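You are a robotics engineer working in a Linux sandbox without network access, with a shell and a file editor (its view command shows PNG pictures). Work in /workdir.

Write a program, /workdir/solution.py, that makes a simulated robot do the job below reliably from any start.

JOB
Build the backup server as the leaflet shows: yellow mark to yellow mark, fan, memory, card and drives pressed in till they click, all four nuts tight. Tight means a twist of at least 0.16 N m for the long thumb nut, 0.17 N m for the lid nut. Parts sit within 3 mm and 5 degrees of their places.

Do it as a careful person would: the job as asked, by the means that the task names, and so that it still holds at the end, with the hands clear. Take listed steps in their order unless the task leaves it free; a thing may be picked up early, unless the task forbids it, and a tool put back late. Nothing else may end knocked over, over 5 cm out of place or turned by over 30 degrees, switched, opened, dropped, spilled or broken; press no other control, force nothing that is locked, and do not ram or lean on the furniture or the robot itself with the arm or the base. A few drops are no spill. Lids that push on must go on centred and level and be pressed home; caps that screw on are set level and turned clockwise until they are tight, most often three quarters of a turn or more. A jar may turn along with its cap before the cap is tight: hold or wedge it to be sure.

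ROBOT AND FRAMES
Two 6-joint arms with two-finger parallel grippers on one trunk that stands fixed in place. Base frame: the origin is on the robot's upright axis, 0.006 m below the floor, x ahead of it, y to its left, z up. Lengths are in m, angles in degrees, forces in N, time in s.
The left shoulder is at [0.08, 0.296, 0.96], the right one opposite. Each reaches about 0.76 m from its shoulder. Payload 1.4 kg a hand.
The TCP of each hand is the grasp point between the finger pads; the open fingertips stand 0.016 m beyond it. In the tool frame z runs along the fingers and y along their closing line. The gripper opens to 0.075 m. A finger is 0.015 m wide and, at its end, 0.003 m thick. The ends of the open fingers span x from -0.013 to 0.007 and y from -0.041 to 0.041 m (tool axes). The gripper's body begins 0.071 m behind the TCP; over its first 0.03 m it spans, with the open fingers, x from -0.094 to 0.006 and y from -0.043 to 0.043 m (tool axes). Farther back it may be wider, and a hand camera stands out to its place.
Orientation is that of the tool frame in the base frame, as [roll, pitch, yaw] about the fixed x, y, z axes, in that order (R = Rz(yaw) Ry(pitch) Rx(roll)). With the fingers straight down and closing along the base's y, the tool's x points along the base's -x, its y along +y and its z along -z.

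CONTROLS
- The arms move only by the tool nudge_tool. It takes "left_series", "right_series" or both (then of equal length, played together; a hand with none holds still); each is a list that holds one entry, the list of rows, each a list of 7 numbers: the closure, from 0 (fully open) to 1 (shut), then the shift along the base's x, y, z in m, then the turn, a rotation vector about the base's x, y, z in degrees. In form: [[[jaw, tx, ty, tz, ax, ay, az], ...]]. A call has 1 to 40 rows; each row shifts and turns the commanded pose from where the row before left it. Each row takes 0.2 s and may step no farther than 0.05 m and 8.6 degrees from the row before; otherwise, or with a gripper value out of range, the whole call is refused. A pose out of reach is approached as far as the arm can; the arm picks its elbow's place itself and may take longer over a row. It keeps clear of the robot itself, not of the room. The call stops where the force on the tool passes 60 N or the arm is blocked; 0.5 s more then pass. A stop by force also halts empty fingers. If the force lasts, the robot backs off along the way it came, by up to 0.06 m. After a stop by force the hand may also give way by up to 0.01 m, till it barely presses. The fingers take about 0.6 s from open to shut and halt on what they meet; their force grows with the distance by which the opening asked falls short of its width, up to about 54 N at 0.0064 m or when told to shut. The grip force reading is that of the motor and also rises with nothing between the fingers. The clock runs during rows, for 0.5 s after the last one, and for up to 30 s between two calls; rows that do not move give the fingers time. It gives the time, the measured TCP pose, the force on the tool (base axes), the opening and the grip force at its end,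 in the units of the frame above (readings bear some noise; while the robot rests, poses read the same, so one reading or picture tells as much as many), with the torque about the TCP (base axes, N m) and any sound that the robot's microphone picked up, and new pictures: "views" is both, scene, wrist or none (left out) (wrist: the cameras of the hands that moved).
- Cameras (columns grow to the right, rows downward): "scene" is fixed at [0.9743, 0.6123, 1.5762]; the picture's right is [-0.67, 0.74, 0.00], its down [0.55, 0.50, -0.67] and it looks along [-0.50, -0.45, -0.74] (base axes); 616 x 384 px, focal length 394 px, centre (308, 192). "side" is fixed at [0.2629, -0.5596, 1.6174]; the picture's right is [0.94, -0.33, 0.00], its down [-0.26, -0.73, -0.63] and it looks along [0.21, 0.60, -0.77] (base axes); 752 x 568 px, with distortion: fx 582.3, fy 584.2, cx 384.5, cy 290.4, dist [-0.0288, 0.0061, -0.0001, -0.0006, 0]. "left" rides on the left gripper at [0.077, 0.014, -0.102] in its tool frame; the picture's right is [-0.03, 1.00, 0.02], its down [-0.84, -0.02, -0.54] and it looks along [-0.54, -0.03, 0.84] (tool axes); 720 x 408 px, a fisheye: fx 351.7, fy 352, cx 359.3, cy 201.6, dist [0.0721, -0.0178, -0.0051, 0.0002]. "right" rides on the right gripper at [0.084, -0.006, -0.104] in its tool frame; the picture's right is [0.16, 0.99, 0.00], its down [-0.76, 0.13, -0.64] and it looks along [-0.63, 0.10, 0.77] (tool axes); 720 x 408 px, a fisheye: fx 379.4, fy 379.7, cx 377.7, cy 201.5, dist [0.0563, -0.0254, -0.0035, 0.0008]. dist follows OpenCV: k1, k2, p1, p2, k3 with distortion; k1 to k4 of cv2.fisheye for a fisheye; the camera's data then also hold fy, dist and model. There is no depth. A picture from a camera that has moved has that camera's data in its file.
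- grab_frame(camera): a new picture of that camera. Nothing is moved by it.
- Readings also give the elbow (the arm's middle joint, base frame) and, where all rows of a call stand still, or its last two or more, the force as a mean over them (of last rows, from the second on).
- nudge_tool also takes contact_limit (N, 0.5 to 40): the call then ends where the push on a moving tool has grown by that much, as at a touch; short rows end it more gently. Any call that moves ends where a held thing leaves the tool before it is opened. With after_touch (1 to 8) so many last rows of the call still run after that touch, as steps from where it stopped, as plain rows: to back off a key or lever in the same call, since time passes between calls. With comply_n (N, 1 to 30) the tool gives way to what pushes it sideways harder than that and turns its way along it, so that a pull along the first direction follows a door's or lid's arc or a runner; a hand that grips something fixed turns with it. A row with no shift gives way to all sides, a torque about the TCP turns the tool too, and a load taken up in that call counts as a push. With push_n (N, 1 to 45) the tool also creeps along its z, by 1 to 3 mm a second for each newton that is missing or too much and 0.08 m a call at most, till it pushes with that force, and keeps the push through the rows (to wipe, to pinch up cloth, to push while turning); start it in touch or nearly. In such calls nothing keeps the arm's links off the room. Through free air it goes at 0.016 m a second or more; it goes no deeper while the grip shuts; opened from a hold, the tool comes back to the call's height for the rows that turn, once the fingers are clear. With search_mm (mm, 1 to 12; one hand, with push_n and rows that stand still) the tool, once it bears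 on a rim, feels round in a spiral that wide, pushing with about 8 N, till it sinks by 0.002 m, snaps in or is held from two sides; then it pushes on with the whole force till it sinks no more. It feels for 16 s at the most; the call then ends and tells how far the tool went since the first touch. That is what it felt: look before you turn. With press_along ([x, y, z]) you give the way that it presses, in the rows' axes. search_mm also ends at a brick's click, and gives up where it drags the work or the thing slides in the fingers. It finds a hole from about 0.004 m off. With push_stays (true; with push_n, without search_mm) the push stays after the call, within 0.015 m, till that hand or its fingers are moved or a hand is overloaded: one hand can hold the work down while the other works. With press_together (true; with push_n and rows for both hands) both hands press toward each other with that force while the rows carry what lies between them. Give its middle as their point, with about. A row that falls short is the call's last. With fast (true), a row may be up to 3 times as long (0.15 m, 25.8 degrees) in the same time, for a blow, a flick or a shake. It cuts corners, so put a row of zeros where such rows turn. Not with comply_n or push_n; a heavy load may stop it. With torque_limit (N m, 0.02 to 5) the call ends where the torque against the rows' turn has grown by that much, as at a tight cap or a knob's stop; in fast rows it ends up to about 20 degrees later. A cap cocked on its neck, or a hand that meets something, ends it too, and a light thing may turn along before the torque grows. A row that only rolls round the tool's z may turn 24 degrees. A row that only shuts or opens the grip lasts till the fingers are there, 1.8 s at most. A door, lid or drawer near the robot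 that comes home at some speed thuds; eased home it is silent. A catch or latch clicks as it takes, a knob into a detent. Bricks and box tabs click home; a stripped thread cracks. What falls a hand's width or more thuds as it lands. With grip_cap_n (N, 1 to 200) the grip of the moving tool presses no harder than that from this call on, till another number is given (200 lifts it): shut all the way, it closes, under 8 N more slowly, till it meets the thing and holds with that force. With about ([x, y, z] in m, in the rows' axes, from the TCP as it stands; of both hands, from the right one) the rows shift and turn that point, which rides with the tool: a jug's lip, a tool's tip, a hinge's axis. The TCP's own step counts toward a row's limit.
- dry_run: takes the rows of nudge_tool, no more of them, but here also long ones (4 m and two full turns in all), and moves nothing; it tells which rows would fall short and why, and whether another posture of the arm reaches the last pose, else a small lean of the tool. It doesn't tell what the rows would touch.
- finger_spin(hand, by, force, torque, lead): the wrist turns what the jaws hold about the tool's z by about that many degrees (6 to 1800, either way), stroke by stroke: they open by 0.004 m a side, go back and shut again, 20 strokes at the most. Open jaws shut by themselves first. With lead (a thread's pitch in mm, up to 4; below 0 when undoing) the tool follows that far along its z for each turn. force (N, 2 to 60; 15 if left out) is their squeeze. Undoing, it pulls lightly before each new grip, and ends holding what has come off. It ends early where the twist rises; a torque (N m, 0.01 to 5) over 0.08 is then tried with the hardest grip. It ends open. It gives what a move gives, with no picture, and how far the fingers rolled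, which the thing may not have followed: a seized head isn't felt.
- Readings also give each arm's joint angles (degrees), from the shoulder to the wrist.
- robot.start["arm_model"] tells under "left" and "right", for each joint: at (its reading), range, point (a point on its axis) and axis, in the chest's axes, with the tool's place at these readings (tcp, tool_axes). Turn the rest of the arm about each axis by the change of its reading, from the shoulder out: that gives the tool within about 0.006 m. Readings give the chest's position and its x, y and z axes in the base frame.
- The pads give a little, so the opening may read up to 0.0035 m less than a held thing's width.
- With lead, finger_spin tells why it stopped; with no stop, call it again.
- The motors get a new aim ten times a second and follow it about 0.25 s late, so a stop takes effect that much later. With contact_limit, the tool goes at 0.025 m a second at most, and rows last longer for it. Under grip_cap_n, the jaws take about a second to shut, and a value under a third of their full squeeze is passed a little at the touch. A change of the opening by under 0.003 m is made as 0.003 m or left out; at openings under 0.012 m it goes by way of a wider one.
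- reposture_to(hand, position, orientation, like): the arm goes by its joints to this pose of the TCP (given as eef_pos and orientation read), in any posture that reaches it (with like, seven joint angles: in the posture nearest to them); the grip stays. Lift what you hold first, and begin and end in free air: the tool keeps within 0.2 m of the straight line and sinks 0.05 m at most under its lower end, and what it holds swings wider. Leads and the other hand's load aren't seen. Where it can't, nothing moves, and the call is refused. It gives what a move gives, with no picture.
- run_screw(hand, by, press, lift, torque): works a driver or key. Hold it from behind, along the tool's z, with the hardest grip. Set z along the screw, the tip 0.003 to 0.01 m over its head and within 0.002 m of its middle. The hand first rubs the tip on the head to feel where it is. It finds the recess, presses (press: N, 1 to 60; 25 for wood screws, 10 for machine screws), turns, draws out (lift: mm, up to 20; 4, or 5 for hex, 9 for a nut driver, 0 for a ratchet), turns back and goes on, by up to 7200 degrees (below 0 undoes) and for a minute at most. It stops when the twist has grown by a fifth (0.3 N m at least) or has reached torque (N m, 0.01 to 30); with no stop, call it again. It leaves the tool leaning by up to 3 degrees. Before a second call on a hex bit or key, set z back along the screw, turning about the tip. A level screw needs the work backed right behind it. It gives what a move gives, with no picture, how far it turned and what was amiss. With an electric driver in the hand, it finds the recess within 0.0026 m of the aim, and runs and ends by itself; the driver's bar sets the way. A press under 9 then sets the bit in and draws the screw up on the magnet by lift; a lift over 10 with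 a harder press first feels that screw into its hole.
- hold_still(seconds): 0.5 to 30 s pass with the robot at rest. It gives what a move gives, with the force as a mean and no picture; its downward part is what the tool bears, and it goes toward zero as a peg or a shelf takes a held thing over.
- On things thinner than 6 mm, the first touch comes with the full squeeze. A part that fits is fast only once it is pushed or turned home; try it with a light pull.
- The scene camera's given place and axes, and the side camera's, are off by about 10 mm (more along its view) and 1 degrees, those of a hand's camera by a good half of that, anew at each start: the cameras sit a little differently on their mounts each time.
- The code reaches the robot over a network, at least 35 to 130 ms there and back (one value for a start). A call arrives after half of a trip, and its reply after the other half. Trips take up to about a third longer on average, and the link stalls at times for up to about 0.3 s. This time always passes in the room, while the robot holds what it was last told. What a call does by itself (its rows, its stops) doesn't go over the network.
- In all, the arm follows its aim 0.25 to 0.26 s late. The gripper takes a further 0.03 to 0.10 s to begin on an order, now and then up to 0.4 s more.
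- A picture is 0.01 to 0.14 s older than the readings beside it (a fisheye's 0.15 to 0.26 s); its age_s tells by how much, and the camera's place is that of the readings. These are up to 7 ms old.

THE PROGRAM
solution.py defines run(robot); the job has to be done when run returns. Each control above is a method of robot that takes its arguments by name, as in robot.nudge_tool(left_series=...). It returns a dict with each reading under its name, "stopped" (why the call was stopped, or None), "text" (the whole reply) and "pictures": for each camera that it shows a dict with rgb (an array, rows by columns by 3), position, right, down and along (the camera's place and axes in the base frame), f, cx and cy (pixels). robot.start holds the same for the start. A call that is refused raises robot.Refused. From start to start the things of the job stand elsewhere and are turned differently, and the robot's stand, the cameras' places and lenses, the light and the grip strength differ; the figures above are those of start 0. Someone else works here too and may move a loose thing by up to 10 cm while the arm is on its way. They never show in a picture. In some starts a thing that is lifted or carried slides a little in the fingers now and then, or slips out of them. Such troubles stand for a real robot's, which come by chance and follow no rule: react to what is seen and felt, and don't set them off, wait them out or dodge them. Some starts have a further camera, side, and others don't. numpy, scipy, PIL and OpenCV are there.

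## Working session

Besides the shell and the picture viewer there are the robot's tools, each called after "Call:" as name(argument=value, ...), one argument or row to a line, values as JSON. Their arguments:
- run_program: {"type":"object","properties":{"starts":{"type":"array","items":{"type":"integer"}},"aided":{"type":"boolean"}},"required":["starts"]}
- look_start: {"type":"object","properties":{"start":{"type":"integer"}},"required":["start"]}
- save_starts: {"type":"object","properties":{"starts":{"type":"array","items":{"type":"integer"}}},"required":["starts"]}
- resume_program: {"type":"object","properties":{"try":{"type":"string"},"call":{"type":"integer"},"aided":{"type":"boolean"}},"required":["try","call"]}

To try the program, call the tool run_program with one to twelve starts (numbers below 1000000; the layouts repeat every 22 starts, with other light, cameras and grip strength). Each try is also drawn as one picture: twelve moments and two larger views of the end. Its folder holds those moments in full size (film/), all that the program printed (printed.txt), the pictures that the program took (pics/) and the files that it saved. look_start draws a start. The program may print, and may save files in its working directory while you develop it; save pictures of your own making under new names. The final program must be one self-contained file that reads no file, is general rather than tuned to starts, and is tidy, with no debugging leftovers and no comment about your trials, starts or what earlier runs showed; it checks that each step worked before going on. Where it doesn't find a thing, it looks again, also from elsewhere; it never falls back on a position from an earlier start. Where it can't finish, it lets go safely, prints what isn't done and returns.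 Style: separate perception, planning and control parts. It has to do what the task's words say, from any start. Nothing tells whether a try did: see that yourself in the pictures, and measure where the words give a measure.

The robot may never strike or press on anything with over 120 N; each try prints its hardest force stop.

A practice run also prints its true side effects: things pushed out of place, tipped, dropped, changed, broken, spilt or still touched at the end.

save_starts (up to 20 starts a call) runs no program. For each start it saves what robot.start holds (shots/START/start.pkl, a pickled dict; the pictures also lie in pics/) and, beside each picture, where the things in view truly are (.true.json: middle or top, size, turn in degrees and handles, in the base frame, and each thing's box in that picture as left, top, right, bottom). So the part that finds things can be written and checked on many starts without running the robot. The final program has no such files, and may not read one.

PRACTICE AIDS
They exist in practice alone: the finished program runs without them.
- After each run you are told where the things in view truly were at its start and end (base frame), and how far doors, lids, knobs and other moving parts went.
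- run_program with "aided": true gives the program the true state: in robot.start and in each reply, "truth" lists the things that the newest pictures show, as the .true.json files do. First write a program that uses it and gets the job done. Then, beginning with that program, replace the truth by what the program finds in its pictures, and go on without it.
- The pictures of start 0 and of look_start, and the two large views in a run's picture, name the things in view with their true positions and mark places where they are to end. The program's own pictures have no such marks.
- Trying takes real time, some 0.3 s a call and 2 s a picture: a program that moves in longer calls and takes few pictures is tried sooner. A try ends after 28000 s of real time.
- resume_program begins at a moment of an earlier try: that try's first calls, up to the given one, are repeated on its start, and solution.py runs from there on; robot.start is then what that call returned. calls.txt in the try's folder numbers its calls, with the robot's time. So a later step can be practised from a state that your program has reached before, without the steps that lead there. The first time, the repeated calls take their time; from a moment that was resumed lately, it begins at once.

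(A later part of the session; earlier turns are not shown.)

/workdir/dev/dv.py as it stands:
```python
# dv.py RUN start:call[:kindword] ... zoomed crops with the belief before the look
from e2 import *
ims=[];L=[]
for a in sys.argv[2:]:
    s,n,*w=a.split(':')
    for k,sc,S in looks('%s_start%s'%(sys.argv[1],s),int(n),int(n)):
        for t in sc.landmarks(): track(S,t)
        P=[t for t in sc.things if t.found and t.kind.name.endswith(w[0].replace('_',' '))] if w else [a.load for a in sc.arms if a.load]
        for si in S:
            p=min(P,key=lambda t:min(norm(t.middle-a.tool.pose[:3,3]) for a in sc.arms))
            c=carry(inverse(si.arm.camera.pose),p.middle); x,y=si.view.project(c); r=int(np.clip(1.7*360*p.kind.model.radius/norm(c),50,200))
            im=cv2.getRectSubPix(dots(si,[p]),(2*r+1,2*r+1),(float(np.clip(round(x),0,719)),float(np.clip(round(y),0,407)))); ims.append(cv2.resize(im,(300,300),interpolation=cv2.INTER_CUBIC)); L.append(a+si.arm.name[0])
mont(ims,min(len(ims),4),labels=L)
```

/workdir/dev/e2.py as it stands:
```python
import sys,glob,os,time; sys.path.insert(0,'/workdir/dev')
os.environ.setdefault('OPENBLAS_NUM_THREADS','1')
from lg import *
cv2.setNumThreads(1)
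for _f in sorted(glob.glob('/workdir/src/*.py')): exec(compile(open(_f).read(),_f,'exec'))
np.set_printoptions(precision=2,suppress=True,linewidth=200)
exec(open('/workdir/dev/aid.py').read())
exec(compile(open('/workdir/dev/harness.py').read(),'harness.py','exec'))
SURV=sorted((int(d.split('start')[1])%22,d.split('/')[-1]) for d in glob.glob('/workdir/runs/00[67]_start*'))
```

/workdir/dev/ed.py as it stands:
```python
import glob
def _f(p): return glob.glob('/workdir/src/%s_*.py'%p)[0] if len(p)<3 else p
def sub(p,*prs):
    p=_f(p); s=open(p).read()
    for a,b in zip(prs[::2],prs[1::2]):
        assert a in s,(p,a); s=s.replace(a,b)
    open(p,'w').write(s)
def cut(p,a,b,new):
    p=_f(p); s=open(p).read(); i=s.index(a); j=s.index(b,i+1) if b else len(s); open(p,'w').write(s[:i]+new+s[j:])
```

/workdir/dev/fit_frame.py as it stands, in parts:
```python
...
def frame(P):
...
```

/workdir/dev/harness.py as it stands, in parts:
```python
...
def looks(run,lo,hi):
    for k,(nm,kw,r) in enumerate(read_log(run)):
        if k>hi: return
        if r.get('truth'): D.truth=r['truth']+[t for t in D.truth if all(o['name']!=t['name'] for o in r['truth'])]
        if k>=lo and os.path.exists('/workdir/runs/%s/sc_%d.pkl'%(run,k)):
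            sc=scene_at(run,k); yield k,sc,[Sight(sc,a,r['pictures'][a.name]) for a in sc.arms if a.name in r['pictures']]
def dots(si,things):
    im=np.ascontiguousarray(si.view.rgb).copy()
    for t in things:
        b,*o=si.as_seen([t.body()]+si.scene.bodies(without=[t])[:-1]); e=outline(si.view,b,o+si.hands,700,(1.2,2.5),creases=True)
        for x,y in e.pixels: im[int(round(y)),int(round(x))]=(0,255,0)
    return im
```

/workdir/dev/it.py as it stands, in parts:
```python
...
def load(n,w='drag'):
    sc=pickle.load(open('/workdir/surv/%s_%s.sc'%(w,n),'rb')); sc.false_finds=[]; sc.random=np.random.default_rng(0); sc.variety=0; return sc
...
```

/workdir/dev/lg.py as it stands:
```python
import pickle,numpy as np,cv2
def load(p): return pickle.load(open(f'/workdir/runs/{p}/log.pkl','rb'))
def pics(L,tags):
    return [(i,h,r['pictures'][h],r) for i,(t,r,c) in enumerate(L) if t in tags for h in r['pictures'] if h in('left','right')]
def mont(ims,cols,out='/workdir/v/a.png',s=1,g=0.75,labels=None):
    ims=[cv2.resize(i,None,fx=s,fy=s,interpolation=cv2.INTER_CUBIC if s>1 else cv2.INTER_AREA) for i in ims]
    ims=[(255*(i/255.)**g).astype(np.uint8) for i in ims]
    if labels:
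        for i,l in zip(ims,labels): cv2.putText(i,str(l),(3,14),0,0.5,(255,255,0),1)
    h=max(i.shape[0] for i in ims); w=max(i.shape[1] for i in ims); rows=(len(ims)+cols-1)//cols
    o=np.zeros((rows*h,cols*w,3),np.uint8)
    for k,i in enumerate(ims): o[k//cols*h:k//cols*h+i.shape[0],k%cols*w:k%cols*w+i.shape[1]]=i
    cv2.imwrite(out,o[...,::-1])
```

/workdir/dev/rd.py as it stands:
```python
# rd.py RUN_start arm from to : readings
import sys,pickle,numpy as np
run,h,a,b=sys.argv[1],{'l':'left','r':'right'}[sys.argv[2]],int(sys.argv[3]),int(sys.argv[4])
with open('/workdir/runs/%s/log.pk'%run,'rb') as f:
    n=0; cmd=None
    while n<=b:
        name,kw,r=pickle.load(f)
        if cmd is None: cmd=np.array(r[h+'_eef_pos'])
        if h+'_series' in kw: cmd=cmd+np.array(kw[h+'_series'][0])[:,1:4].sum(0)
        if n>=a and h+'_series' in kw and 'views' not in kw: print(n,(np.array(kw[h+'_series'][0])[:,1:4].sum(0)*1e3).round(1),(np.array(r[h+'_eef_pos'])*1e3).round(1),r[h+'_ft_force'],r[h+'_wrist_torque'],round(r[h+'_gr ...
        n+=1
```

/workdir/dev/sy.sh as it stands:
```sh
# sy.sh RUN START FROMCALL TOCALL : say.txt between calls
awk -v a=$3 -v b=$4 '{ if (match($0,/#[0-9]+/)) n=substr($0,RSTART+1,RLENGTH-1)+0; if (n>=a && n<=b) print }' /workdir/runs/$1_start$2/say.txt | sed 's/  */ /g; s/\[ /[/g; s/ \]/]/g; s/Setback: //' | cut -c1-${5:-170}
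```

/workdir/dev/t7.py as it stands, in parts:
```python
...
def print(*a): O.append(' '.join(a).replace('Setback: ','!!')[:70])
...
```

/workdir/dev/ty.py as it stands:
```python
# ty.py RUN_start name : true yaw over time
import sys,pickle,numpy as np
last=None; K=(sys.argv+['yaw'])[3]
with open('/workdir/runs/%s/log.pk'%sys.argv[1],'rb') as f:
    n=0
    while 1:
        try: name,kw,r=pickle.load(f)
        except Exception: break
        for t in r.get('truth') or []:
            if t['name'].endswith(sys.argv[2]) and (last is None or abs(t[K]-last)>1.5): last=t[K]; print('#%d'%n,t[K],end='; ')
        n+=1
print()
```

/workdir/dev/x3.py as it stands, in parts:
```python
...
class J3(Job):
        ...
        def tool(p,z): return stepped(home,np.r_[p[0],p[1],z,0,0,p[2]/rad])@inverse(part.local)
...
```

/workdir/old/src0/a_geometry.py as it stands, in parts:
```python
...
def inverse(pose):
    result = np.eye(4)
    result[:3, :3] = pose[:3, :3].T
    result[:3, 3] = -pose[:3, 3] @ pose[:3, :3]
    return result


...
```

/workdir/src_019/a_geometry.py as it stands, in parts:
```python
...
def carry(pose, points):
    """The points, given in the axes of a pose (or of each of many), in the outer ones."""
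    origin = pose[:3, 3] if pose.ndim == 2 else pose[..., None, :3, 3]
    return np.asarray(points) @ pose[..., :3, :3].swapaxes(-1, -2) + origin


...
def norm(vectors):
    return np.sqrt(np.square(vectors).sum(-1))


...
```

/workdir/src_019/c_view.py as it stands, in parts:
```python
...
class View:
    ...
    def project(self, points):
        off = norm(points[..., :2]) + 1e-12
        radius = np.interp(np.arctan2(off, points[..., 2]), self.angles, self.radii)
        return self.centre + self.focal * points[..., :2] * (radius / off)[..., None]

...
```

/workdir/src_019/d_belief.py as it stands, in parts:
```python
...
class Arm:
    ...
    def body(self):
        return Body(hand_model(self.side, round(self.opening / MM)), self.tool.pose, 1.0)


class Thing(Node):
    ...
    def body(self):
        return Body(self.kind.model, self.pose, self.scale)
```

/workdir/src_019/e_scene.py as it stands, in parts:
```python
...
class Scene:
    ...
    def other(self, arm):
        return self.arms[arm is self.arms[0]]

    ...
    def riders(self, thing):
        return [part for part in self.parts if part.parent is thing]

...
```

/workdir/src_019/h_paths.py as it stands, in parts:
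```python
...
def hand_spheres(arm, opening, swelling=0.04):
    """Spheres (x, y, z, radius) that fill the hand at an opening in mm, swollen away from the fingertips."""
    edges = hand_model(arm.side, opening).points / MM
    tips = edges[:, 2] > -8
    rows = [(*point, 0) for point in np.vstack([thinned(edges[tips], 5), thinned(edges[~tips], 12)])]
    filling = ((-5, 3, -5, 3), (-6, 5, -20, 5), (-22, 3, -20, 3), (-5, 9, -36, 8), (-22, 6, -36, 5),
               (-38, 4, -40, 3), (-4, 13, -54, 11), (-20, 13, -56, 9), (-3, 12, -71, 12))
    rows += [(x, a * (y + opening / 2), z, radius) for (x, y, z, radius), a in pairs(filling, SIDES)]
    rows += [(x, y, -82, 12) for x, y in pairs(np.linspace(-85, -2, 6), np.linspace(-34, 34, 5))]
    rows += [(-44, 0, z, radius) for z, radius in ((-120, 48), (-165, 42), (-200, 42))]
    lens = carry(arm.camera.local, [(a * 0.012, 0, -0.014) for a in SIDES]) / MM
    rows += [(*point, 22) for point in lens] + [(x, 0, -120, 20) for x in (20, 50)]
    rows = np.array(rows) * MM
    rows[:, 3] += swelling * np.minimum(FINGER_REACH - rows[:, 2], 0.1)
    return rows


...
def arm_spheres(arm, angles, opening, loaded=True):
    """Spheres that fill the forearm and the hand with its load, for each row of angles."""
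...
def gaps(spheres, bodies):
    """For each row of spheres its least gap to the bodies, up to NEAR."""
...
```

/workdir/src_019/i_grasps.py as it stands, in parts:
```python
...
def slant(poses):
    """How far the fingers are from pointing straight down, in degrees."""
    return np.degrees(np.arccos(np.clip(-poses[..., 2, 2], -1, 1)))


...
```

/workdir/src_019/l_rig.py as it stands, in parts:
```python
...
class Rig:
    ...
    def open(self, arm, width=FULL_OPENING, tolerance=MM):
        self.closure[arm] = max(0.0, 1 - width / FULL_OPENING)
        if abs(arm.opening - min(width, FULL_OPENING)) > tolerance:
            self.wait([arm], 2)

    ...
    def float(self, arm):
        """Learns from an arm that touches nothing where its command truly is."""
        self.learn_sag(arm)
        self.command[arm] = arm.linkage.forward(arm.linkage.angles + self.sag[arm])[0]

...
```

```bash
cd /workdir/dev; sh sy.sh 019 114 440 530 150 | grep -v checkpoint | head -50; python rd.py 019_start114 r 478 500
```

```text
 #450 look l:frame 0.80/201 d0.1 r:frame 0.65/258 d4.4 l:sink 0.89/126 d0.5 r:sink 0.71/17 d1.3 r:nut 0.82/103 d0.5 l:nut 0.72/128 d0.6
 was [0.6 -6.3 21.6] est [3.1 -4.7 24.6 -0.9 -1. 3.7] true [3. -3.8 26.4 -4. 1.]
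 strokes 3 z 22.5 25.5 21.6
 #454 look l:frame 0.83/200 d0.3 r:frame 0.66/256 d5.4 l:sink 0.85/129 d2.3 r:sink 0.72/22 d1.9 r:nut 0.90/91 d1.4 l:nut 0.75/131 d2.6
 was [0.5 -7. 21.6] est [3.8 -4.2 25.1 -0.5 -0.8 2.3] true [3.9 -3.8 26.4 -4. 1.]
 strokes 2 z 22.5 24.4
 #457 look l:frame 0.79/203 d0.2 r:frame 0.65/254 d3.1 l:sink 0.81/130 d0.8 r:sink 0.86/53 d0.6 r:nut 0.87/102 d0.5 l:nut 0.80/121 d1.0
 was [1.8 6.6 24.4] est [3.7 8. 25.8 1.1 -0.1 -5.3] true [3.6 8.2 27.4 -12. 1.]
 #459 look l:frame 0.80/205 d0.2 r:frame 0.65/254 d0.3 l:sink 0.85/130 d0.4 r:sink 0.88/53 d0.5 r:nut 0.89/103 d0.4 l:nut 0.76/125 d1.4
 was [3.8 8.1 26.4] est [3.9 8. 26.2 1.2 0. -5.2] true [3.6 8.2 27.4 -11. 1.]
 #464 look l:frame 0.79/201 d0.4 r:frame 0.67/256 d3.6 l:sink 0.87/127 d0.6 r:sink 0.86/57 d0.6 r:nut 0.95/103 d0.3 l:nut 0.81/126 d0.6
 was [-0.7 2.2 24.8] est [1.5 4.3 26.8 0.4 0.2 -0.1] true [1.4 5.3 28.4 -6. 1.]
 #469 look l:frame 0.79/200 d1.5 r:frame 0.68/252 d3.6 r:sink 0.96/99 d0.2 l:sink 0.81/129 d0.6 r:nut 0.93/102 d0.5 l:nut 0.85/131 d0.5
 was [-3.2 6.5 18.4] est [-3.4 9.3 18.6 2.5 0.9 0.7] true [-3.5 8.3 19.4 -5. 3.]
 #474 look l:frame 0.73/199 d2.0 r:frame 0.70/255 d2.2 r:sink 0.93/97 d0.2 l:sink 0.82/132 d1.1 r:nut 0.92/104 d0.5 l:nut 0.87/124 d1.7
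 was [-2.8 7.6 18.5] est [-2.7 9.5 18.6 2.3 0.8 0.6] true [-2.5 9.3 20.4 -6. 2.]
 #479 look l:frame 0.72/192 d4.4 r:frame 0.72/249 d1.1 r:sink 0.95/98 d0.4 l:sink 0.87/131 d0.1 r:nut 0.94/102 d0.6 l:nut 0.95/128 d0.5
 was [-1.8 7.5 19.8] est [-2.6 9.5 19.2 1.8 0.6 0.8] true [-2.6 9.1 20.4 -5. 2.]
 #484 look l:frame 0.74/197 d2.3 r:frame 0.70/260 d2.5 l:sink 0.93/120 d1.6 r:sink 0.89/98 d1.1 r:nut 0.92/105 d0.3 l:nut 0.85/132 d1.3
 was [-2.1 7.8 17.8] est [-2.3 9.5 19.1 1.9 0.8 0.5] true [-2.6 9.1 20.4 -6. 2.]
 #489 look l:frame 0.79/191 d3.0 r:frame 0.70/258 d0.8 r:sink 0.91/100 d0.8 l:sink 0.90/133 d1.2 r:nut 0.93/100 d0.3 l:nut 0.84/128 d0.7
 was [-2.2 8.5 17.9] est [-2.4 10.2 17.9 2.2 0.9 0.3] true [-1.6 10.1 18.4 -6. 2.]
 #494 look l:frame 0.79/194 d1.7 r:frame 0.66/264 d1.6 r:sink 0.96/99 d1.0 l:sink 0.85/129 d1.3 r:nut 0.92/102 d0.4 l:nut 0.88/130 d1.4
 was [-2.2 9.2 17.2] est [-1.9 10.3 17.2 2. 0.8 0.2] true [-1.7 9. 18.4 -6. 2.]
 strokes 1 z 12.5
 #501 look l:frame 0.77/192 d2.2 r:frame 0.72/257 d3.2 r:sink 0.92/94 d0.4 l:sink 0.76/127 d1.1 r:nut 0.95/108 d0.4 l:nut 0.89/129 d1.0
 was [0.5 8.2 12.5] est [0.3 10.8 13.6 1.7 -0.7 -0.] true [-0.8 11. 14.4 -6. 1.]
 #503 look l:frame 0.74/197 d2.0 r:frame 0.71/257 d1.2 r:sink 0.93/89 d0.3 l:sink 0.75/130 d1.7 r:nut 0.93/107 d0.6 l:nut 0.91/130 d2.6
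 was [1.5 10.2 15.4] est [1.6 10. 14.3 1.3 -1.4 0.5] true [1.2 10. 15.4 -6. 1.]
 #508 look l:frame 0.78/188 d7.4 r:frame 0.75/258 d1.2 r:sink 0.98/91 d0.6 l:sink 0.86/119 d0.8 l:nut 0.90/127 d0.5 r:nut 0.84/107 d0.4
 was [1.3 4.3 15.9] est [0.1 9. 16.3 1.1 0. 1.3] true [0.9 8.8 17.4 -5. 1.]
 #513 look r:frame 0.76/252 d2.8 l:frame 0.75/185 d1.4 r:sink 0.96/91 d0.2 l:sink 0.78/127 d0.8 l:nut 0.92/134 d0.9 r:nut 0.92/100 d0.4
 was [-0.2 7.8 18.1] est [0.4 10. 17.9 3.6 0.2 1.2] true [-0.1 9.7 19.4 -5. 3.]
 #518 look r:frame 0.78/253 d2.7 l:frame 0.73/184 d1.6 l:sink 0.92/128 d1.3 r:sink 0.85/89 d0.9 r:nut 0.86/99 d0.5 l:nut 0.89/130 d0.8
 was [-0.5 7.9 19.1] est [-0. 9.5 19.8 4.1 1.1 1.5] true [0.9 8.8 21.4 -5. 4.]
 #523 look l:frame 0.77/181 d3.4 r:frame 0.76/252 d0.8 l:sink 0.89/122 d0.7 r:sink 0.96/87 d0.3 l:nut 0.88/131 d1.6 r:nut 0.88/102 d0.3
 was [-0. 6.6 20.2] est [-0.4 8.9 20.7 3.9 1.1 2.1] true [-0.1 8.7 21.4 -5. 4.]
 #528 look r:frame 0.77/255 d1.8 l:frame 0.73/176 d0.9 r:sink 0.95/90 d0.5 l:sink 0.83/126 d0.6 l:nut 0.89/136 d1.7 r:nut 0.96/90 d0.3
 was [-1.3 7.4 18.] est [-1.4 8.5 18.5 4.6 1.9 2.3] true [-0.2 6.6 19.4 -4. 5.]
478 [0.7 0.3 0.1] [412.4 112.7 846.4] [9.2, 3.7, -3.7] [-0.03, -0.14, 0.3] 16.7
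480 [-3.  -1.2 -5.8] [412.6 112.7 845.7] [1.0, -0.1, 1.7] [0.01, -0.15, 0.22] 16.7
481 [-6.3 -1.6 -4.3] [410.7 112.1 846.3] [8.1, 3.1, 0.1] [-0.18, -0.14, 0.31] 16.7
482 [ 3.   0.1 -1. ] [410.7 111.8 846.1] [5.2, 2.4, 1.5] [-0.2, -0.15, 0.21] 16.7
483 [2.6 0.3 0.2] [410.4 111.5 844.9] [0.1, -0.8, 2.1] [-0.19, -0.12, 0.24] 16.7
485 [-2.4 -0.3 -1.4] [410.3 112.2 843.9] [9.4, 3.6, 0.7] [-0.37, -0.1, 0.22] 16.7
486 [-5.6 -1.7 -2.5] [409.7 111.8 844.2] [6.9, 1.7, 1.2] [-0.19, -0.19, 0.34] 16.7
487 [4.5 0.6 2.3] [409.2 110.9 844.4] [4.5, 0.0, 1.4] [-0.2, -0.09, 0.37] 16.7
488 [2.  0.5 0.8] [409.4 111.  844.1] [3.3, 0.5, 2.5] [-0.09, -0.14, 0.33] 16.7
490 [-2.4 -0.5 -0.4] [409.8 111.1 844.4] [7.1, 3.4, 0.5] [-0.17, -0.17, 0.27] 16.7
491 [ 1.2 -0.1  1.1] [409.3 110.4 843.9] [4.3, 1.6, 0.4] [-0.18, -0.08, 0.28] 16.7
492 [-0.7 -0.1 -0.1] [409.  110.3 843.6] [4.1, 1.3, 1.1] [0.01, -0.06, 0.2] 16.7
493 [0.1 0.  0.3] [408.8 110.2 843.6] [4.9, 0.6, 0.2] [0.02, -0.12, 0.17] 16.7
495 [-1.1  0.   0.7] [408.  109.9 844. ] [6.2, 2.5, 0.2] [-0.05, -0.17, 0.21] 16.7
496 [-4.7 -0.6 -2. ] [407.4 109.8 844.7] [7.8, 3.1, 0.0] [-0.08, -0.16, 0.34] 16.7
497 [3.3 0.4 1. ] [407.1 109.4 844.2] [2.0, -0.2, 0.0] [0.02, -0.19, 0.27] 16.7
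498 [0.9 0.2 0.3] [407.2 109.5 844.2] [3.2, 0.0, 1.6] [-0.11, -0.18, 0.31] 16.7
499 [ 1.2  0.2 -3.5] [407.2 109.4 843.8] [1.3, -0.5, 1.7] [-0.05, -0.16, 0.24] 16.7
500 [ -3.2  -6.  -10.3] [406.9 108.3 839.3] [1.8, 0.9, 2.4] [0.02, -0.14, 0.25] 16.7
```

```bash
cd /workdir/dev; sh sy.sh 019 114 340 452 150 | grep -v 'checkpoint\| look ' | head -40; python ty.py 019_start114 frame | cut -c1-600; python dv.py 019 114:450:nut 114:479:nut
```

```text
 twist 0 T -0.03>0.23 lag [-1. 0.7 -2.3 0.2 0.3 1.9] h -0.3 grip 58.0 t 627.3 F [-3.2 2.9 6.1]
 twist 0 T 0.23>0.25 lag [-1. 0.2 -2.4 0.1 0.2 2.2] h -0.3 grip 58.2 t 628.1 F [-2.3 0.8 6.9]
 twist 0 T 0.25>0.28 lag [-1.1 0.2 -2.5 0.3 0.3 2.1] h -0.3 grip 58.6 t 628.9 F [-4.4 1.9 4.7]
 twist 0 T 0.28>0.27 lag [-1.2 -0.1 -2.7 0.3 0.3 2.5] h -0.3 grip 57.7 t 629.6 F [-2. 3.1 6.]
 twist 0 T 0.27>0.36 lag [-1.5 -0.3 -2.8 0.4 0.4 2.9] h -0.3 grip 57.8 t 630.4 F [-4. 3.1 5.]
 twist 0 T 0.36>0.50 lag [-0.7 0.4 -3.3 0.3 0.3 3.3] h -0.3 grip 58.0 t 631.4 F [-6.6 3. 7.1]
* => nut est 0.2 -0.8 0.4 true [-0.1 -0.3 0.5 -9. 0.] click False
* STEP 3 long thumb nut
* pick #370 nut r(lean 80 off 7 wedge 0) slant 9
 miss [-0.7 -2.2 4. -0.6 -0.1 -0.1]
 width 16.8/18.0 57.3
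 in hand [-1.2 1. -0.5 -0.8 -0.2 -1.]
* set down #397 [0.36 -0.19 0.75] off [3. 2. 0.] (3, 90, 88)
* pick #397 nut r(lean 50 off 5 wedge 0) slant 40
 miss [-0.9 -0.9 1.4 -0.2 0.4 -0.2]
 width 16.8/18.0 57.8
 in hand [7.2 2.6 14.6 -0.5 17.7 -4.9]
 vantage True el 22 d 0.25 apart 66 cpu 0.2
 was [-4.5 2. 25.1] est [9. 4.1 35.6 1.8 -14.2 2.] true [5.4 5.1 35.3 -8. 18.]
 was [-1. -0.4 20.] est [3.8 4.5 21.9 3.9 -2.9 -1.6] true [2.3 3.2 22.4 -9. 4.]
 was [0.6 -0.1 24.4] est [2.8 1. 25.7 -0.8 -0.2 -0.2] true [3.2 1.2 27.4 -8. 1.]
 was [2.8 1. 25.7] est [2.8 1. 25.8 -0.8 -0.3 -0.] true [3.2 1.2 27.4 -8. 1.]
 was [2.2 1.9 25.5] est [2.7 2.1 26.7 -1.6 0.1 -1.1] true [3.3 3.2 28.4 -9. 2.]
 was [2.2 1.3 26.5] est [2.6 1.4 27. -1.6 0.3 -0.7] true [3.3 2.2 28.4 -8. 2.]
 was [2.2 1.3 27.3] est [2.5 1.3 27.4 -1.6 0.5 -0.7] true [3.3 2.2 29.4 -8. 2.]
 strokes 7 z 25.2 24.8 25.2 23.5 23.6 23.6 21.6
 was [0.6 -6.3 21.6] est [3.1 -4.7 24.6 -0.9 -1. 3.7] true [3. -3.8 26.4 -4. 1.]
 strokes 3 z 22.5 25.5 21.6
#0 -71.0; #91 -85.0; #93 -87.0; #478 -89.0; #505 -91.0; #524 -93.0; #550 -97.0; #600 -100.0; 
```

View /workdir/dev/v/a.png

```text
The path /workdir/dev/v/a.png does not exist. Please provide a valid path.
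```

```bash
cd /workdir/dev; cat dv.py; ls -la ../v/a.png; grep -n "def mont" -A10 e2.py
```

```text
# dv.py RUN start:call[:kindword] ... zoomed crops with the belief before the look
from e2 import *
ims=[];L=[]
for a in sys.argv[2:]:
    s,n,*w=a.split(':')
    for k,sc,S in looks('%s_start%s'%(sys.argv[1],s),int(n),int(n)):
        for t in sc.landmarks(): track(S,t)
        P=[t for t in sc.things if t.found and t.kind.name.endswith(w[0].replace('_',' '))] if w else [a.load for a in sc.arms if a.load]
        for si in S:
            p=min(P,key=lambda t:min(norm(t.middle-a.tool.pose[:3,3]) for a in sc.arms))
            c=carry(inverse(si.arm.camera.pose),p.middle); x,y=si.view.project(c); r=int(np.clip(1.7*360*p.kind.model.radius/norm(c),50,200))
            im=cv2.getRectSubPix(dots(si,[p]),(2*r+1,2*r+1),(float(np.clip(round(x),0,719)),float(np.clip(round(y),0,407)))); ims.append(cv2.resize(im,(300,300),interpolation=cv2.INTER_CUBIC)); L.append(a+si.arm.name[0])
mont(ims,min(len(ims),4),labels=L)
-rw-r--r-- 1 agent agent 490863 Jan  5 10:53 ../v/a.png
```

View /workdir/v/a.png

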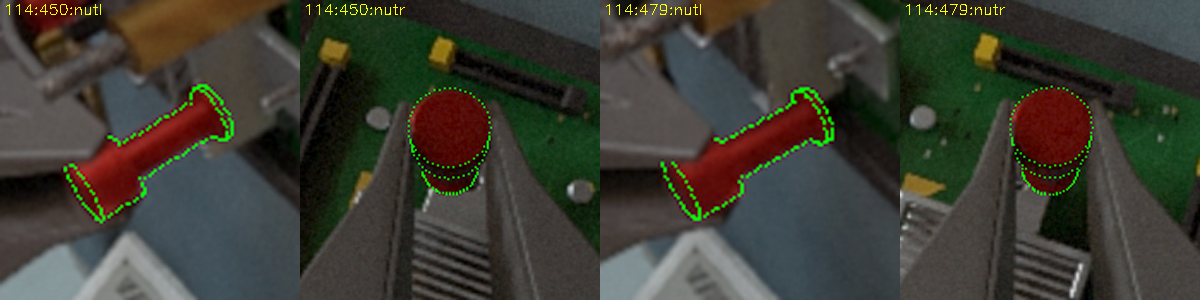

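```bash
cd /workdir/dev; grep -n "def scene_at" -A8 e2.py; grep -n "def hand_gaps" -B14 -A14 ../src/h_paths.py | cut -d- -f2- | cut -c1-150; cat > hg.py <<'EOF'
# hg.py RUN start:call ... nearest bodies to the hands
from e2 import *
for a in sys.argv[2:]:
    s,n=a.split(':'); sc=pickle.load(open('/workdir/runs/%s_start%s/sc_%s.pkl'%(sys.argv[1],s,n),'rb')); o=a
    for arm in sc.arms:
        sp=arm_spheres(arm,arm.linkage.angles[None],arm.opening,False)[0]; R=[]
        for t in sc.things:
            if t.found and t is not arm.load:
                g=gaps(sp[:,None],[t.body()]); k=g.argmin()
                if g[k]<.006: R.append('%s %.1f hand%s at%s'%(t.kind.name[-5:],g[k]*1e3,(1e3*carry(inverse(arm.tool.pose),sp[k,:3])).round(),(1e3*carry(inverse(t.pose),sp[k,:3])).round()))
        if R or arm.load: o+=' | %s slant %.0f '%(arm.name[0],slant(arm.tool.pose))+'; '.join(R)
    print(re.sub(' +',' ',o))
EOF
python hg.py 019 114:450 114:479 114:513
```

```text
def sphere_gaps(rows, others):
    """For each row of spheres its least gap to those of the other arm, up to NEAR; thick parts count as thicker."""
    def close_to(spheres, group):
        low, high = (group[:, :3] - group[:, 3:]).min(0), (group[:, :3] + group[:, 3:]).max(0)
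        return spheres[(np.maximum(low - spheres[:, :3], spheres[:, :3] - high) < spheres[:, 3:] + NEAR).all(1)]

    result, others = np.full(len(rows), NEAR), others * (1, 1, 1, 1.35)
    for index, row in enumerate(rows * (1, 1, 1, 1.35)):
        mine, theirs = close_to(row, others)[:, None], close_to(others, row)
        result[index] = (norm(mine[..., :3] - theirs[:, :3]) - mine[..., 3] - theirs[:, 3]).min(initial=NEAR)
    return result


97:def hand_gaps(arm, poses, openings, bodies, swelling=0.04):
    """The least gap between the hand and the bodies at each pose, with its opening."""
    openings = np.broadcast_to(np.round(np.minimum(openings, FULL_OPENING) / MM).astype(int), len(poses))
    result = np.zeros(len(poses))
    for opening in np.unique(openings):
        chosen = np.flatnonzero(openings == opening)
        for batch in np.array_split(chosen, 1 + len(chosen) // 400):
            result[batch] = gaps(placed(hand_spheres(arm, opening, swelling), poses[batch]), bodies)
    return result


def strain(arm, poses, reserve=0.5):
    """A cost that grows near the joints' limits; it is infinite where less than the reserve is left."""
    angles = arm.linkage.angles_for(poses)
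    slack = np.minimum(angles - JOINT_LOW, JOINT_HIGH - angles) / (2, 3, 3, 2, 3, 3)
114:450 | r slant 51 
114:479 | r slant 52 
114:513 | r slant 51 
```

```bash
cd /workdir/dev; sed -i 's/g\[k\]<.006/g[k]<.012/' hg.py; python hg.py 019 114:450 114:479; python rd.py 019_start114 r 421 449; python - <<'EOF'
from e2 import *
for n in 450,479:
    sc=pickle.load(open('/workdir/runs/019_start114/sc_%d.pkl'%n,'rb'))
    a,b=[arm_spheres(arm,arm.linkage.angles[None],arm.opening,False)[0] for arm in sc.arms]
    d=norm(a[:,None,:3]-b[:,:3])-a[:,None,3]-b[:,3]; i,j=np.unravel_index(d.argmin(),d.shape); print(d.min(),carry(inverse(sc.arms[0].tool.pose),a[i,:3]),carry(inverse(sc.arms[1].tool.pose),b[j,:3]),sc.arms[1].linkage.angles,sc.arms[0].linkage.angles)
print(JOINT_LOW,JOINT_HIGH)
EOF
grep -n "^4[2-4][0-9]" ../runs/019_start114/calls.txt | head -3 | cut -c1-200; python - <<'EOF'
import pickle
with open('/workdir/runs/019_start114/log.pk','rb') as f:
    for n in range(500):
        name,kw,r=pickle.load(f)
        if n>420 and 'short' in r['text']: print(n,[l for l in r['text'].split('\n') if 'short' in l][0][:230])
EOF
```

```text
114:450 | r slant 51 b nut 7.0 hand[-58. -12. -42.] at[-11. 12. 48.]
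114:479 | r slant 52 b nut 9.0 hand[-68. -37. -77.] at[28. 8. 57.]
423 [-1.3  2.  -5.5] [413.1 110.5 850.7] [3.2, -4.2, 8.2] [-0.98, 0.04, -0.12] 16.8
424 [ 0.1 -0.6  1.1] [413.2 110.1 851.1] [4.1, -3.3, 7.3] [-0.86, 0.24, -0.11] 16.8
425 [-0.1 -0.1  0. ] [413.2 110.1 851. ] [2.8, -2.9, 7.2] [-0.85, 0.15, -0.11] 16.8
426 [-0. -0. -0.] [413. 110. 851.] [-1.1, -4.3, 7.8] [-0.98, 0.06, -0.12] 16.8
428 [-0.2  0.6 -1.5] [412. 110. 851.] [-5.9, -8.6, 8.5] [-0.98, 0.04, -0.17] 16.8
429 [-0.1  0.6 -2.1] [412.1 110.1 850.9] [-3.8, -7.5, 9.2] [-1.13, 0.08, -0.08] 16.8
430 [ 0.2 -0.  -0.2] [412.1 110.1 850.8] [-4.6, -7.2, 9.3] [-1.2, 0.11, -0.08] 16.8
431 [ 0.1 -0.  -0.1] [412.1 110.1 850.8] [-4.4, -6.2, 10.2] [-1.19, 0.11, -0.06] 16.8
433 [-0.2  0.3 -0.5] [412.1 110.4 850.9] [1.1, -5.9, 7.8] [-0.99, 0.15, -0.16] 16.8
434 [ 0.4 -0.4  1.1] [412.2 110.1 851.1] [-1.7, -6.0, 9.6] [-1.0, 0.15, -0.15] 16.8
435 [ 0. -0. -0.] [412.2 110.1 851.1] [-1.4, -6.9, 9.6] [-1.06, 0.13, -0.09] 16.8
436 [ 0.   0.  -0.1] [412.2 110.1 851.1] [-1.7, -6.2, 9.3] [-1.18, 0.22, -0.09] 16.8
438 [-0.1  0.3 -0.1] [412.1 110.1 851.2] [-1.9, -5.6, 9.1] [-1.18, 0.13, -0.14] 16.8
439 [-0.2  0.3 -0.7] [412.1 110.2 851. ] [-4.0, -7.1, 9.2] [-1.08, -0.01, -0.22] 16.8
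440 [ 0.1 -0.1  0.4] [412.1 110.2 851.1] [-3.7, -6.3, 9.3] [-1.2, 0.03, -0.14] 16.8
441 [ 0.1 -0.1  0.1] [412.2 110.2 851.2] [-0.9, -6.5, 8.4] [-1.15, 0.1, -0.16] 16.8
442 [-0. -0. -4.] [412.2 110.2 850.6] [-2.3, -6.7, 11.8] [-1.19, 0.15, -0.15] 16.8
443 [-2.  -5.6 -1.2] [412.  110.1 849.6] [-3.4, -4.2, 8.7] [-0.94, 0.1, 0.0] 16.8
444 [-1.6  1.3 -0. ] [411.7 110.8 849.4] [1.9, -4.3, 8.9] [-1.06, 0.1, -0.06] 16.8
445 [-2.9  3.2  6.9] [411.4 111.2 850. ] [4.1, -4.8, 8.5] [-0.97, 0.1, 0.03] 16.7
446 [0.4 4.2 1.3] [407.7 111.6 848.4] [2.1, -5.1, 7.8] [-0.91, -0.04, -0.06] 16.8
447 [11.7 -2.6  4. ] [415.3 110.9 851.1] [4.8, -3.0, 7.1] [-0.96, 0.01, -0.04] 16.7
448 [-13.3  -3.1  -6.7] [414.3 111.  851. ] [2.2, -3.0, 6.8] [-0.9, 0.03, 0.06] 16.7
449 [-4.5  0.2 -1.8] [405.6 110.9 848.4] [-3.6, -6.4, 7.6] [-0.77, -0.02, -0.05] 16.7
0.07409419028683678 [ 0.   -0.04  0.02] [ 0.01 -0.01  0.01] [ 33.1   58.47  57.01  53.1  -50.82 106.42] [  5.91  13.41 129.4    6.06  52.07 -15.53]
0.07847466032267923 [-0.   -0.04  0.02] [ 0.01 -0.01  0.02] [ 32.95  56.16  64.    41.2  -50.73 111.44] [  5.91  13.41 129.4    6.06  52.07 -15.53]
[ -69.   -60.     8.   -74.   -88.  -117.5] [ 69.  115.  150.  101.5  88.  117.5]
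420:420 714.9 s nudge_tool
421:421 715.7 s nudge_tool
422:422 717.2 s nudge_tool
```

```bash
cd /workdir/dev; python - <<'EOF'
from e2 import *
for n in 437,450,479,501,513:
    sc=pickle.load(open('/workdir/runs/019_start114/sc_%d.pkl'%n,'rb')); a=sc.arms[1]
    nut=[p for p in sc.riders(sc.frame) if p.kind is THUMB_NUT][0]
    print(n,(1e3*carry(inverse(a.tool.pose)@nut.pose,[(0,0,.0417)])).round(),(1e3*carry(inverse(sc.frame.pose)@a.tool.pose,[(-.094,-.043,-.07),(-.094,.043,-.07)])).round().tolist())
im=cv2.imread('/workdir/runs/019_start114/o_450l.jpg'); print(im.shape)
EOF
ls ../runs/019_start114/pics | grep -n '^0*45' | head -4; ls ../runs/019_start114/film
```

```text
437 [[-68. -27. -39.]] [[68.0, -3.0, 67.0], [43.0, 79.0, 63.0]]
450 [[-67. -27. -42.]] [[66.0, -1.0, 65.0], [35.0, 79.0, 61.0]]
479 [[-61. -35. -46.]] [[64.0, 6.0, 57.0], [36.0, 87.0, 59.0]]
501 [[-57. -35. -47.]] [[66.0, 6.0, 53.0], [39.0, 87.0, 53.0]]
513 [[-59. -36. -45.]] [[66.0, 8.0, 56.0], [37.0, 89.0, 60.0]]
(816, 1440, 3)
47:045_right.json
48:045_right.png
779:452_right.json
780:452_right.png
00_0s.png
01_84s.png
02_147s.png
03_252s.png
04_384s.png
05_604s.png
06_966s.png
07_1192s.png
08_1467s.png
09_1805s.png
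10_2223s.png
11_2640s.png
```

View /workdir/runs/019_start114/o_450l.jpg

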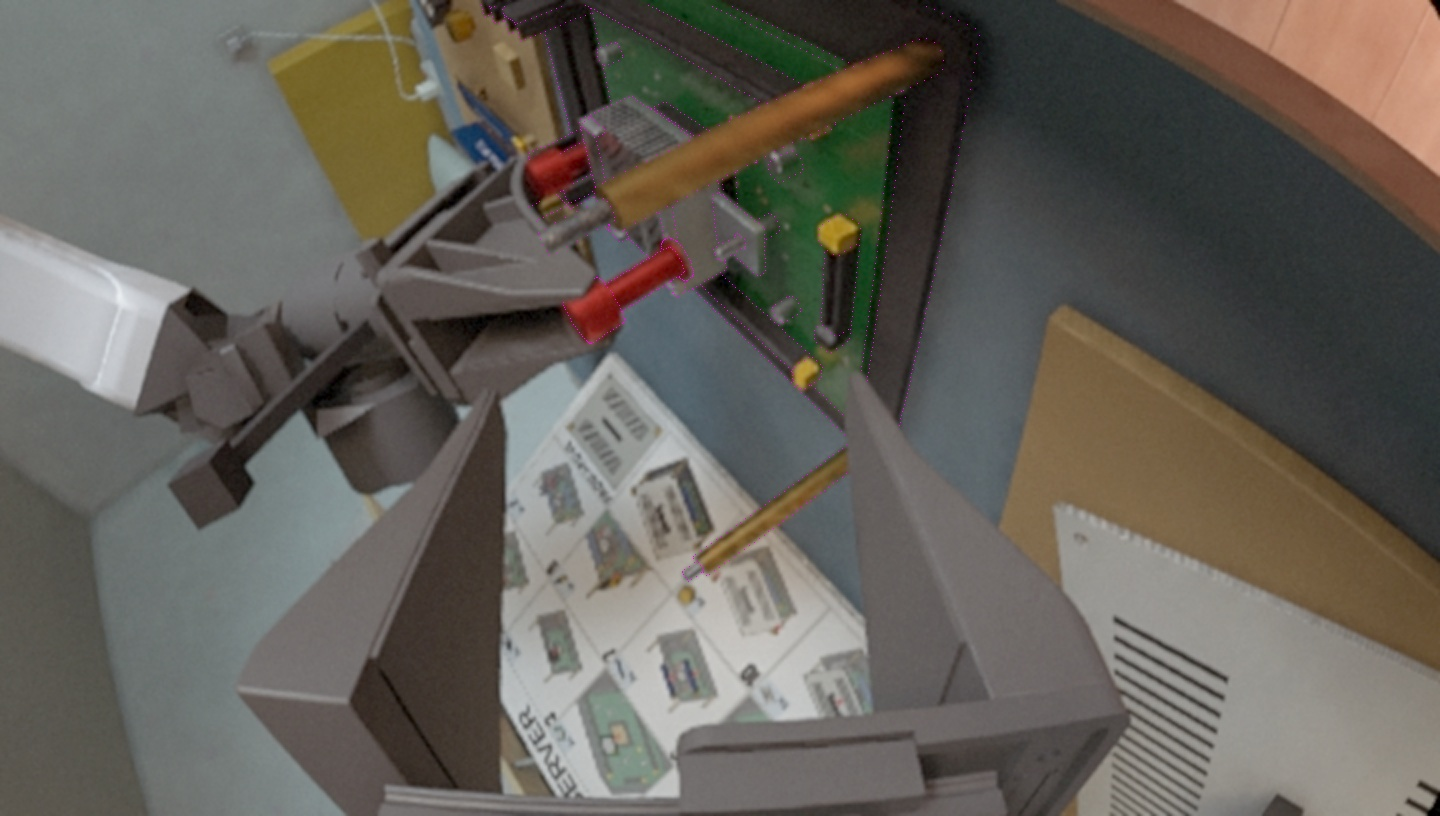

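```bash
cd /workdir/dev; cat > hm.py <<'EOF'
# hm.py RUN start:call:cam ... other hand with its model's corners
from e2 import *
ims=[]
for a in sys.argv[2:]:
    s,n,c=a.split(':')
    for k,sc,S in looks('%s_start%s'%(sys.argv[1],s),int(n),int(n)):
        si,=[x for x in S if x.arm.name[0]==c]; o=sc.other(si.arm); T=inverse(si.arm.camera.pose)@o.tool.pose
        x,y=si.view.project(carry(T,(-.04,0,-.05))); r=85; K=3.5
        im=cv2.getRectSubPix(np.ascontiguousarray(dots(si,[])),(2*r,2*r),(float(x),float(y))); im=cv2.resize(im,None,fx=K,fy=K,interpolation=cv2.INTER_CUBIC); im=(255*(im/255)**.6).astype(np.uint8)
        px=lambda P:((si.view.project(carry(T,np.array(P)*MM))-(x,y)+r)*K).astype(np.int32)
        ring=lambda P:np.concatenate([np.linspace(p,q,8) for p,q in zip(P,P[1:]+P[:1])])
        cv2.polylines(im,[px(ring([(-94,-43,-70),(-94,43,-70),(7,43,-70),(7,-43,-70)]))],True,(0,255,0))
        for g in -1,1: h=o.opening*500; cv2.polylines(im,[px(ring([(5.9,g*h,16),(-4.7,g*h,16),(-18.5,g*h,3.7),(-66.7,g*(h+2.8),-55.5),(7.7,g*(h+14),-55)]))],True,(255,255,0))
        ims.append(im); print(a,'cam in tool',(1e3*inverse(T)[:3,3]).round())
mont(ims,2,g=1)
EOF
python hm.py 019 114:450:l 114:501:l
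```

```text
114:450:l cam in tool [167. -99. 140.]
114:501:l cam in tool [ 175. -117.  126.]
```

View /workdir/v/a.png

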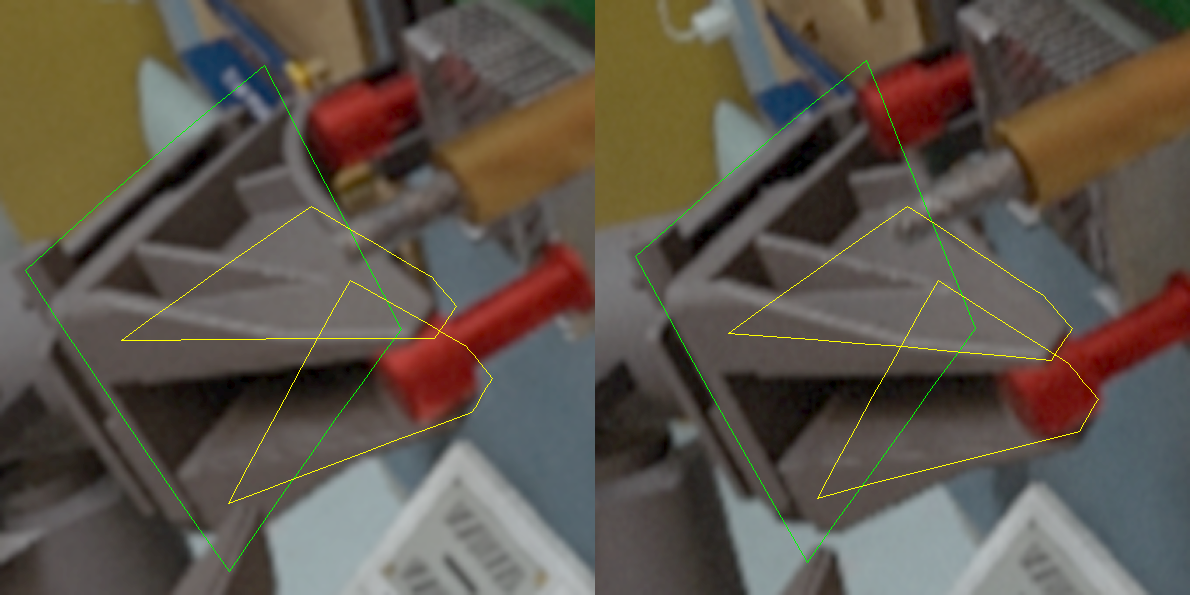

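```bash
cd /workdir/dev; python - <<'EOF'
from ed import *
sub('h',"(-38, 4, -40, 3), (-4, 13, -54, 11), (-20, 13, -56, 9), (-3, 12, -71, 12))","(-37, 7, -38, 6), (-4, 13, -54, 11), (-20, 13, -56, 9), (-3, 12, -71, 12), (-42, 12, -56, 10),\n               (-38, 4, -21, 4), (-52, 7, -38, 7), (-64, 9, -50, 9), (-77, 12, -63, 11))")
EOF
cat > f1.sh <<'EOF'
# first lines of a fitting: f1.sh RUN START from to nlines
sh sy.sh $1 $2 $3 $4 150 | grep -v 'checkpoint\| look \|twist\|^ miss\|^ width' | sed 's/^ was \[[^]]*\] est/ e/; s/ true / t/' | head -${5:-16}
EOF
for a in "112 190 343" "112 600 796" "114 750 899"; do echo "== $a"; sh f1.sh 019 $a 22; done
```

```text
== 112 190 343
 in hand [-0.3 0. -0.6 0. -0. -0.1]
 vantage True el 23 d 0.34 apart 46 cpu 0.1
 strokes 11 z 4.9 5.1 5.8 -0.8 -0.7 -0.7 -0.2 -1.4 -0.5 -0.9 -0.8
 e [3.6 3.1 39.9 -0.1 -0.6 -0.] t[2.9 2.7 38.3 0. 0.]
 e [2.3 1.4 25.3 0.6 -0.4 0.1] t[1.9 0.8 24.2 0. 0.]
 e [2.3 1.4 25.3 0.6 -0.5 0.1] t[1.9 0.8 24.2 0. 0.]
 e [0.6 -0.3 17.7 -0.1 0.1 0.1] t[0.4 -0.3 16.6 0. 0.]
 strokes 6 z 13.5 10.4 2.5 -0.7 -1.0 -0.9
 e [0.5 0.5 -0.6 -0.1 -0. 0.5] t[1.2 0.3 -0.3 1. 0.]
* => sink est 0.4 -0.1 0.6 t[0.4 -0.3 -0.3 1. 0.] click False
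* STEP 2 long thumb nut
* pick #214 nut r(lean 60 off 4 wedge 0) slant 28
 in hand [0.5 -0. -0.3 0. 0. -0.2]
 vantage True el 22 d 0.34 apart 60 cpu 0.3
 e [-9. 0.7 28.5 -0.3 -1. -0.2] t[-9.7 1.1 27.3 22. 1.]
 e [-0.7 -1.6 18.9 0.5 0.4 0.] t[-0.7 -1.7 18.8 22. 1.]
 e [-0.8 -1.6 18.9 0.7 0.5 -0.1] t[-0.7 -1.7 18.8 22. 1.]
 e [-0.2 -0.5 14.5 -0.6 -0.4 4.] t[-1. 0.4 15. 23. 0.]
 strokes 7 z 12.4 12.1 12.8 12.7 12.0 12.2 12.1
 e [-2.6 -8.7 13.4 -0.6 -0.8 5.1] t[-3. -8. 14.1 23. 0.]
 e [-2.8 -5.4 18.1 0.7 -0.5 8.3] t[-2.6 -5.4 17.9 23. 1.]
 e [-1.8 -0.7 18.2 0.1 -0.1 0.1] t[-1.8 -0.1 17.9 14. 1.]
== 112 600 796
* => nut est 0.2 -0.4 0.7 t[-0.7 -0.1 0.9 -140. 0.] click False
* STEP 4 processor fan
* pick #625 fan r(lean 20 off 1 wedge 0) slant 18
 in hand [-1.7 0. 0.7 0. -0.5 0.1]
 vantage True el 23 d 0.33 apart 82 cpu 0.6
 e [-0.7 1.5 22.4 -0.2 -0. -0.7] t[1.4 -1. 22.9 89. 1.]
 e [2.3 0.2 11.3 -0.3 -0.1 0.] t[-1.4 0.2 12.5 90. 1.]
 e [2.4 0.1 11.5 -0.4 -0.5 -0.] t[-1.4 0.2 12.5 90. 1.]
 e [-0.2 1.1 4.3 0.8 0.3 0.2] t[0.7 -0.3 6.9 90. 2.]
 e [-0.2 -1.6 6. -0.4 -0.5 0.3] t[0.5 2.3 7.8 90. 2.]
 e [-2.3 -0.8 5.4 0.4 0.4 -0.1] t[2.6 1.8 7.8 90. 2.]
 strokes 4 z 0.4 -0.0 -0.6 -0.3
 e [-2.6 -0.6 0.8 0.1 0.2 -0.] t[3.3 1.1 4.1 90. 2.]
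 e [-4.1 -2.3 13. -0.5 0.8 0.2] t[4.5 2.5 13.5 90. 3.]
 e [-1.6 0.6 15.6 0.2 0.4 0.2] t[2.6 0.4 15.4 90. 2.]
 e [-1.7 0.6 15.7 0.2 0.8 0.1] t[2.6 0.4 15.4 90. 2.]
 e [0. 1.3 9.5 -1. -1.6 0.1] t[2. -0.3 8.8 90. 1.]
 e [3.4 1. 6.8 0.2 1.3 0.6] t[-0. 0.3 6.9 90. 3.]
 e [-0.5 -0.5 6.3 -0.2 -0.4 -0.3] t[3.3 1.1 5.9 89. 1.]
 strokes 3 z 2.1 1.3 1.8
 e [-0.3 0.1 3.9 0.2 -0.8 0.7] t[3.3 1.1 4.1 90. 2.]
 strokes 7 z 4.6 4.5 3.9 3.2 3.3 3.1 3.5
== 114 750 899
 in hand [0.3 0.1 0.3 0.1 1.7 0.]
 vantage True el 35 d 0.29 apart 88 cpu 0.4
 e [-6.6 -0.5 29.3 0.2 0. 0.] t[7.7 0.9 29.9 0. 0.]
 e [0. -1.3 14.1 0.1 -0.5 0.3] t[0.3 2.6 14. 0. 1.]
 e [-0.4 -1.2 14.4 0.1 0.2 0.4] t[0.3 2.6 14. 0. 1.]
 e [1. -1. 9.5 -0. -0.2 0.2] t[-1.6 2.3 9. 0. 1.]
 e [1.3 -0.1 8.7 -0.1 -1.5 -0.] t[-2.4 1.1 8. -1. 1.]
 e [0.2 -0.6 6.7 0. -0.6 0.] t[-0.5 1.4 6. -1. 0.]
 strokes 8 z 4.5 5.2 4.6 5.1 4.2 4.1 4.1 3.4
 e [5.8 -1.3 5.4 -0.5 -1.8 0.4] t[-6.7 2.4 5. 0. 1.]
 strokes 3 z 5.6 4.9 4.9
 e [8.2 -1.7 5. -0.1 -2.4 -0.] t[-8.9 3. 5. 0. 1.]
 e [8. -0.9 12.2 -0. -2.4 0.2] t[-8.7 2. 11. 0. 1.]
 e [1.8 0.9 13.1 -0.5 -0.1 0.] t[-2.3 0.1 13. 0. 2.]
 e [2.2 0.8 12.7 -0.6 -0.2 -0.] t[-2.3 0.1 13. 0. 2.]
 e [-1.3 0.4 6.5 0. -0.4 0.] t[0.7 0.6 7. 0. 2.]
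 e [-1.6 0.5 3.2 0. 0.4 0.1] t[1.6 0.8 3. 0. 3.]
 e [-1.9 0.8 5.7 0.2 0.2 0.1] t[0.7 0.6 5. 0. 3.]
 strokes 8 z 4.5 4.5 4.5 4.0 4.3 3.8 3.3 3.3
 e [7.4 3.9 5.2 0.4 -2.1 -0.3] t[-7.8 -2.9 5. -1. 1.]
 e [7.2 5.7 13.9 0.8 -0.9 -0.3] t[-7.5 -4.8 13. -1. 1.]
 e [0.6 -0.2 11.1 0.1 0.1 0.4] t[-0.5 1.4 12. 0. 2.]
```

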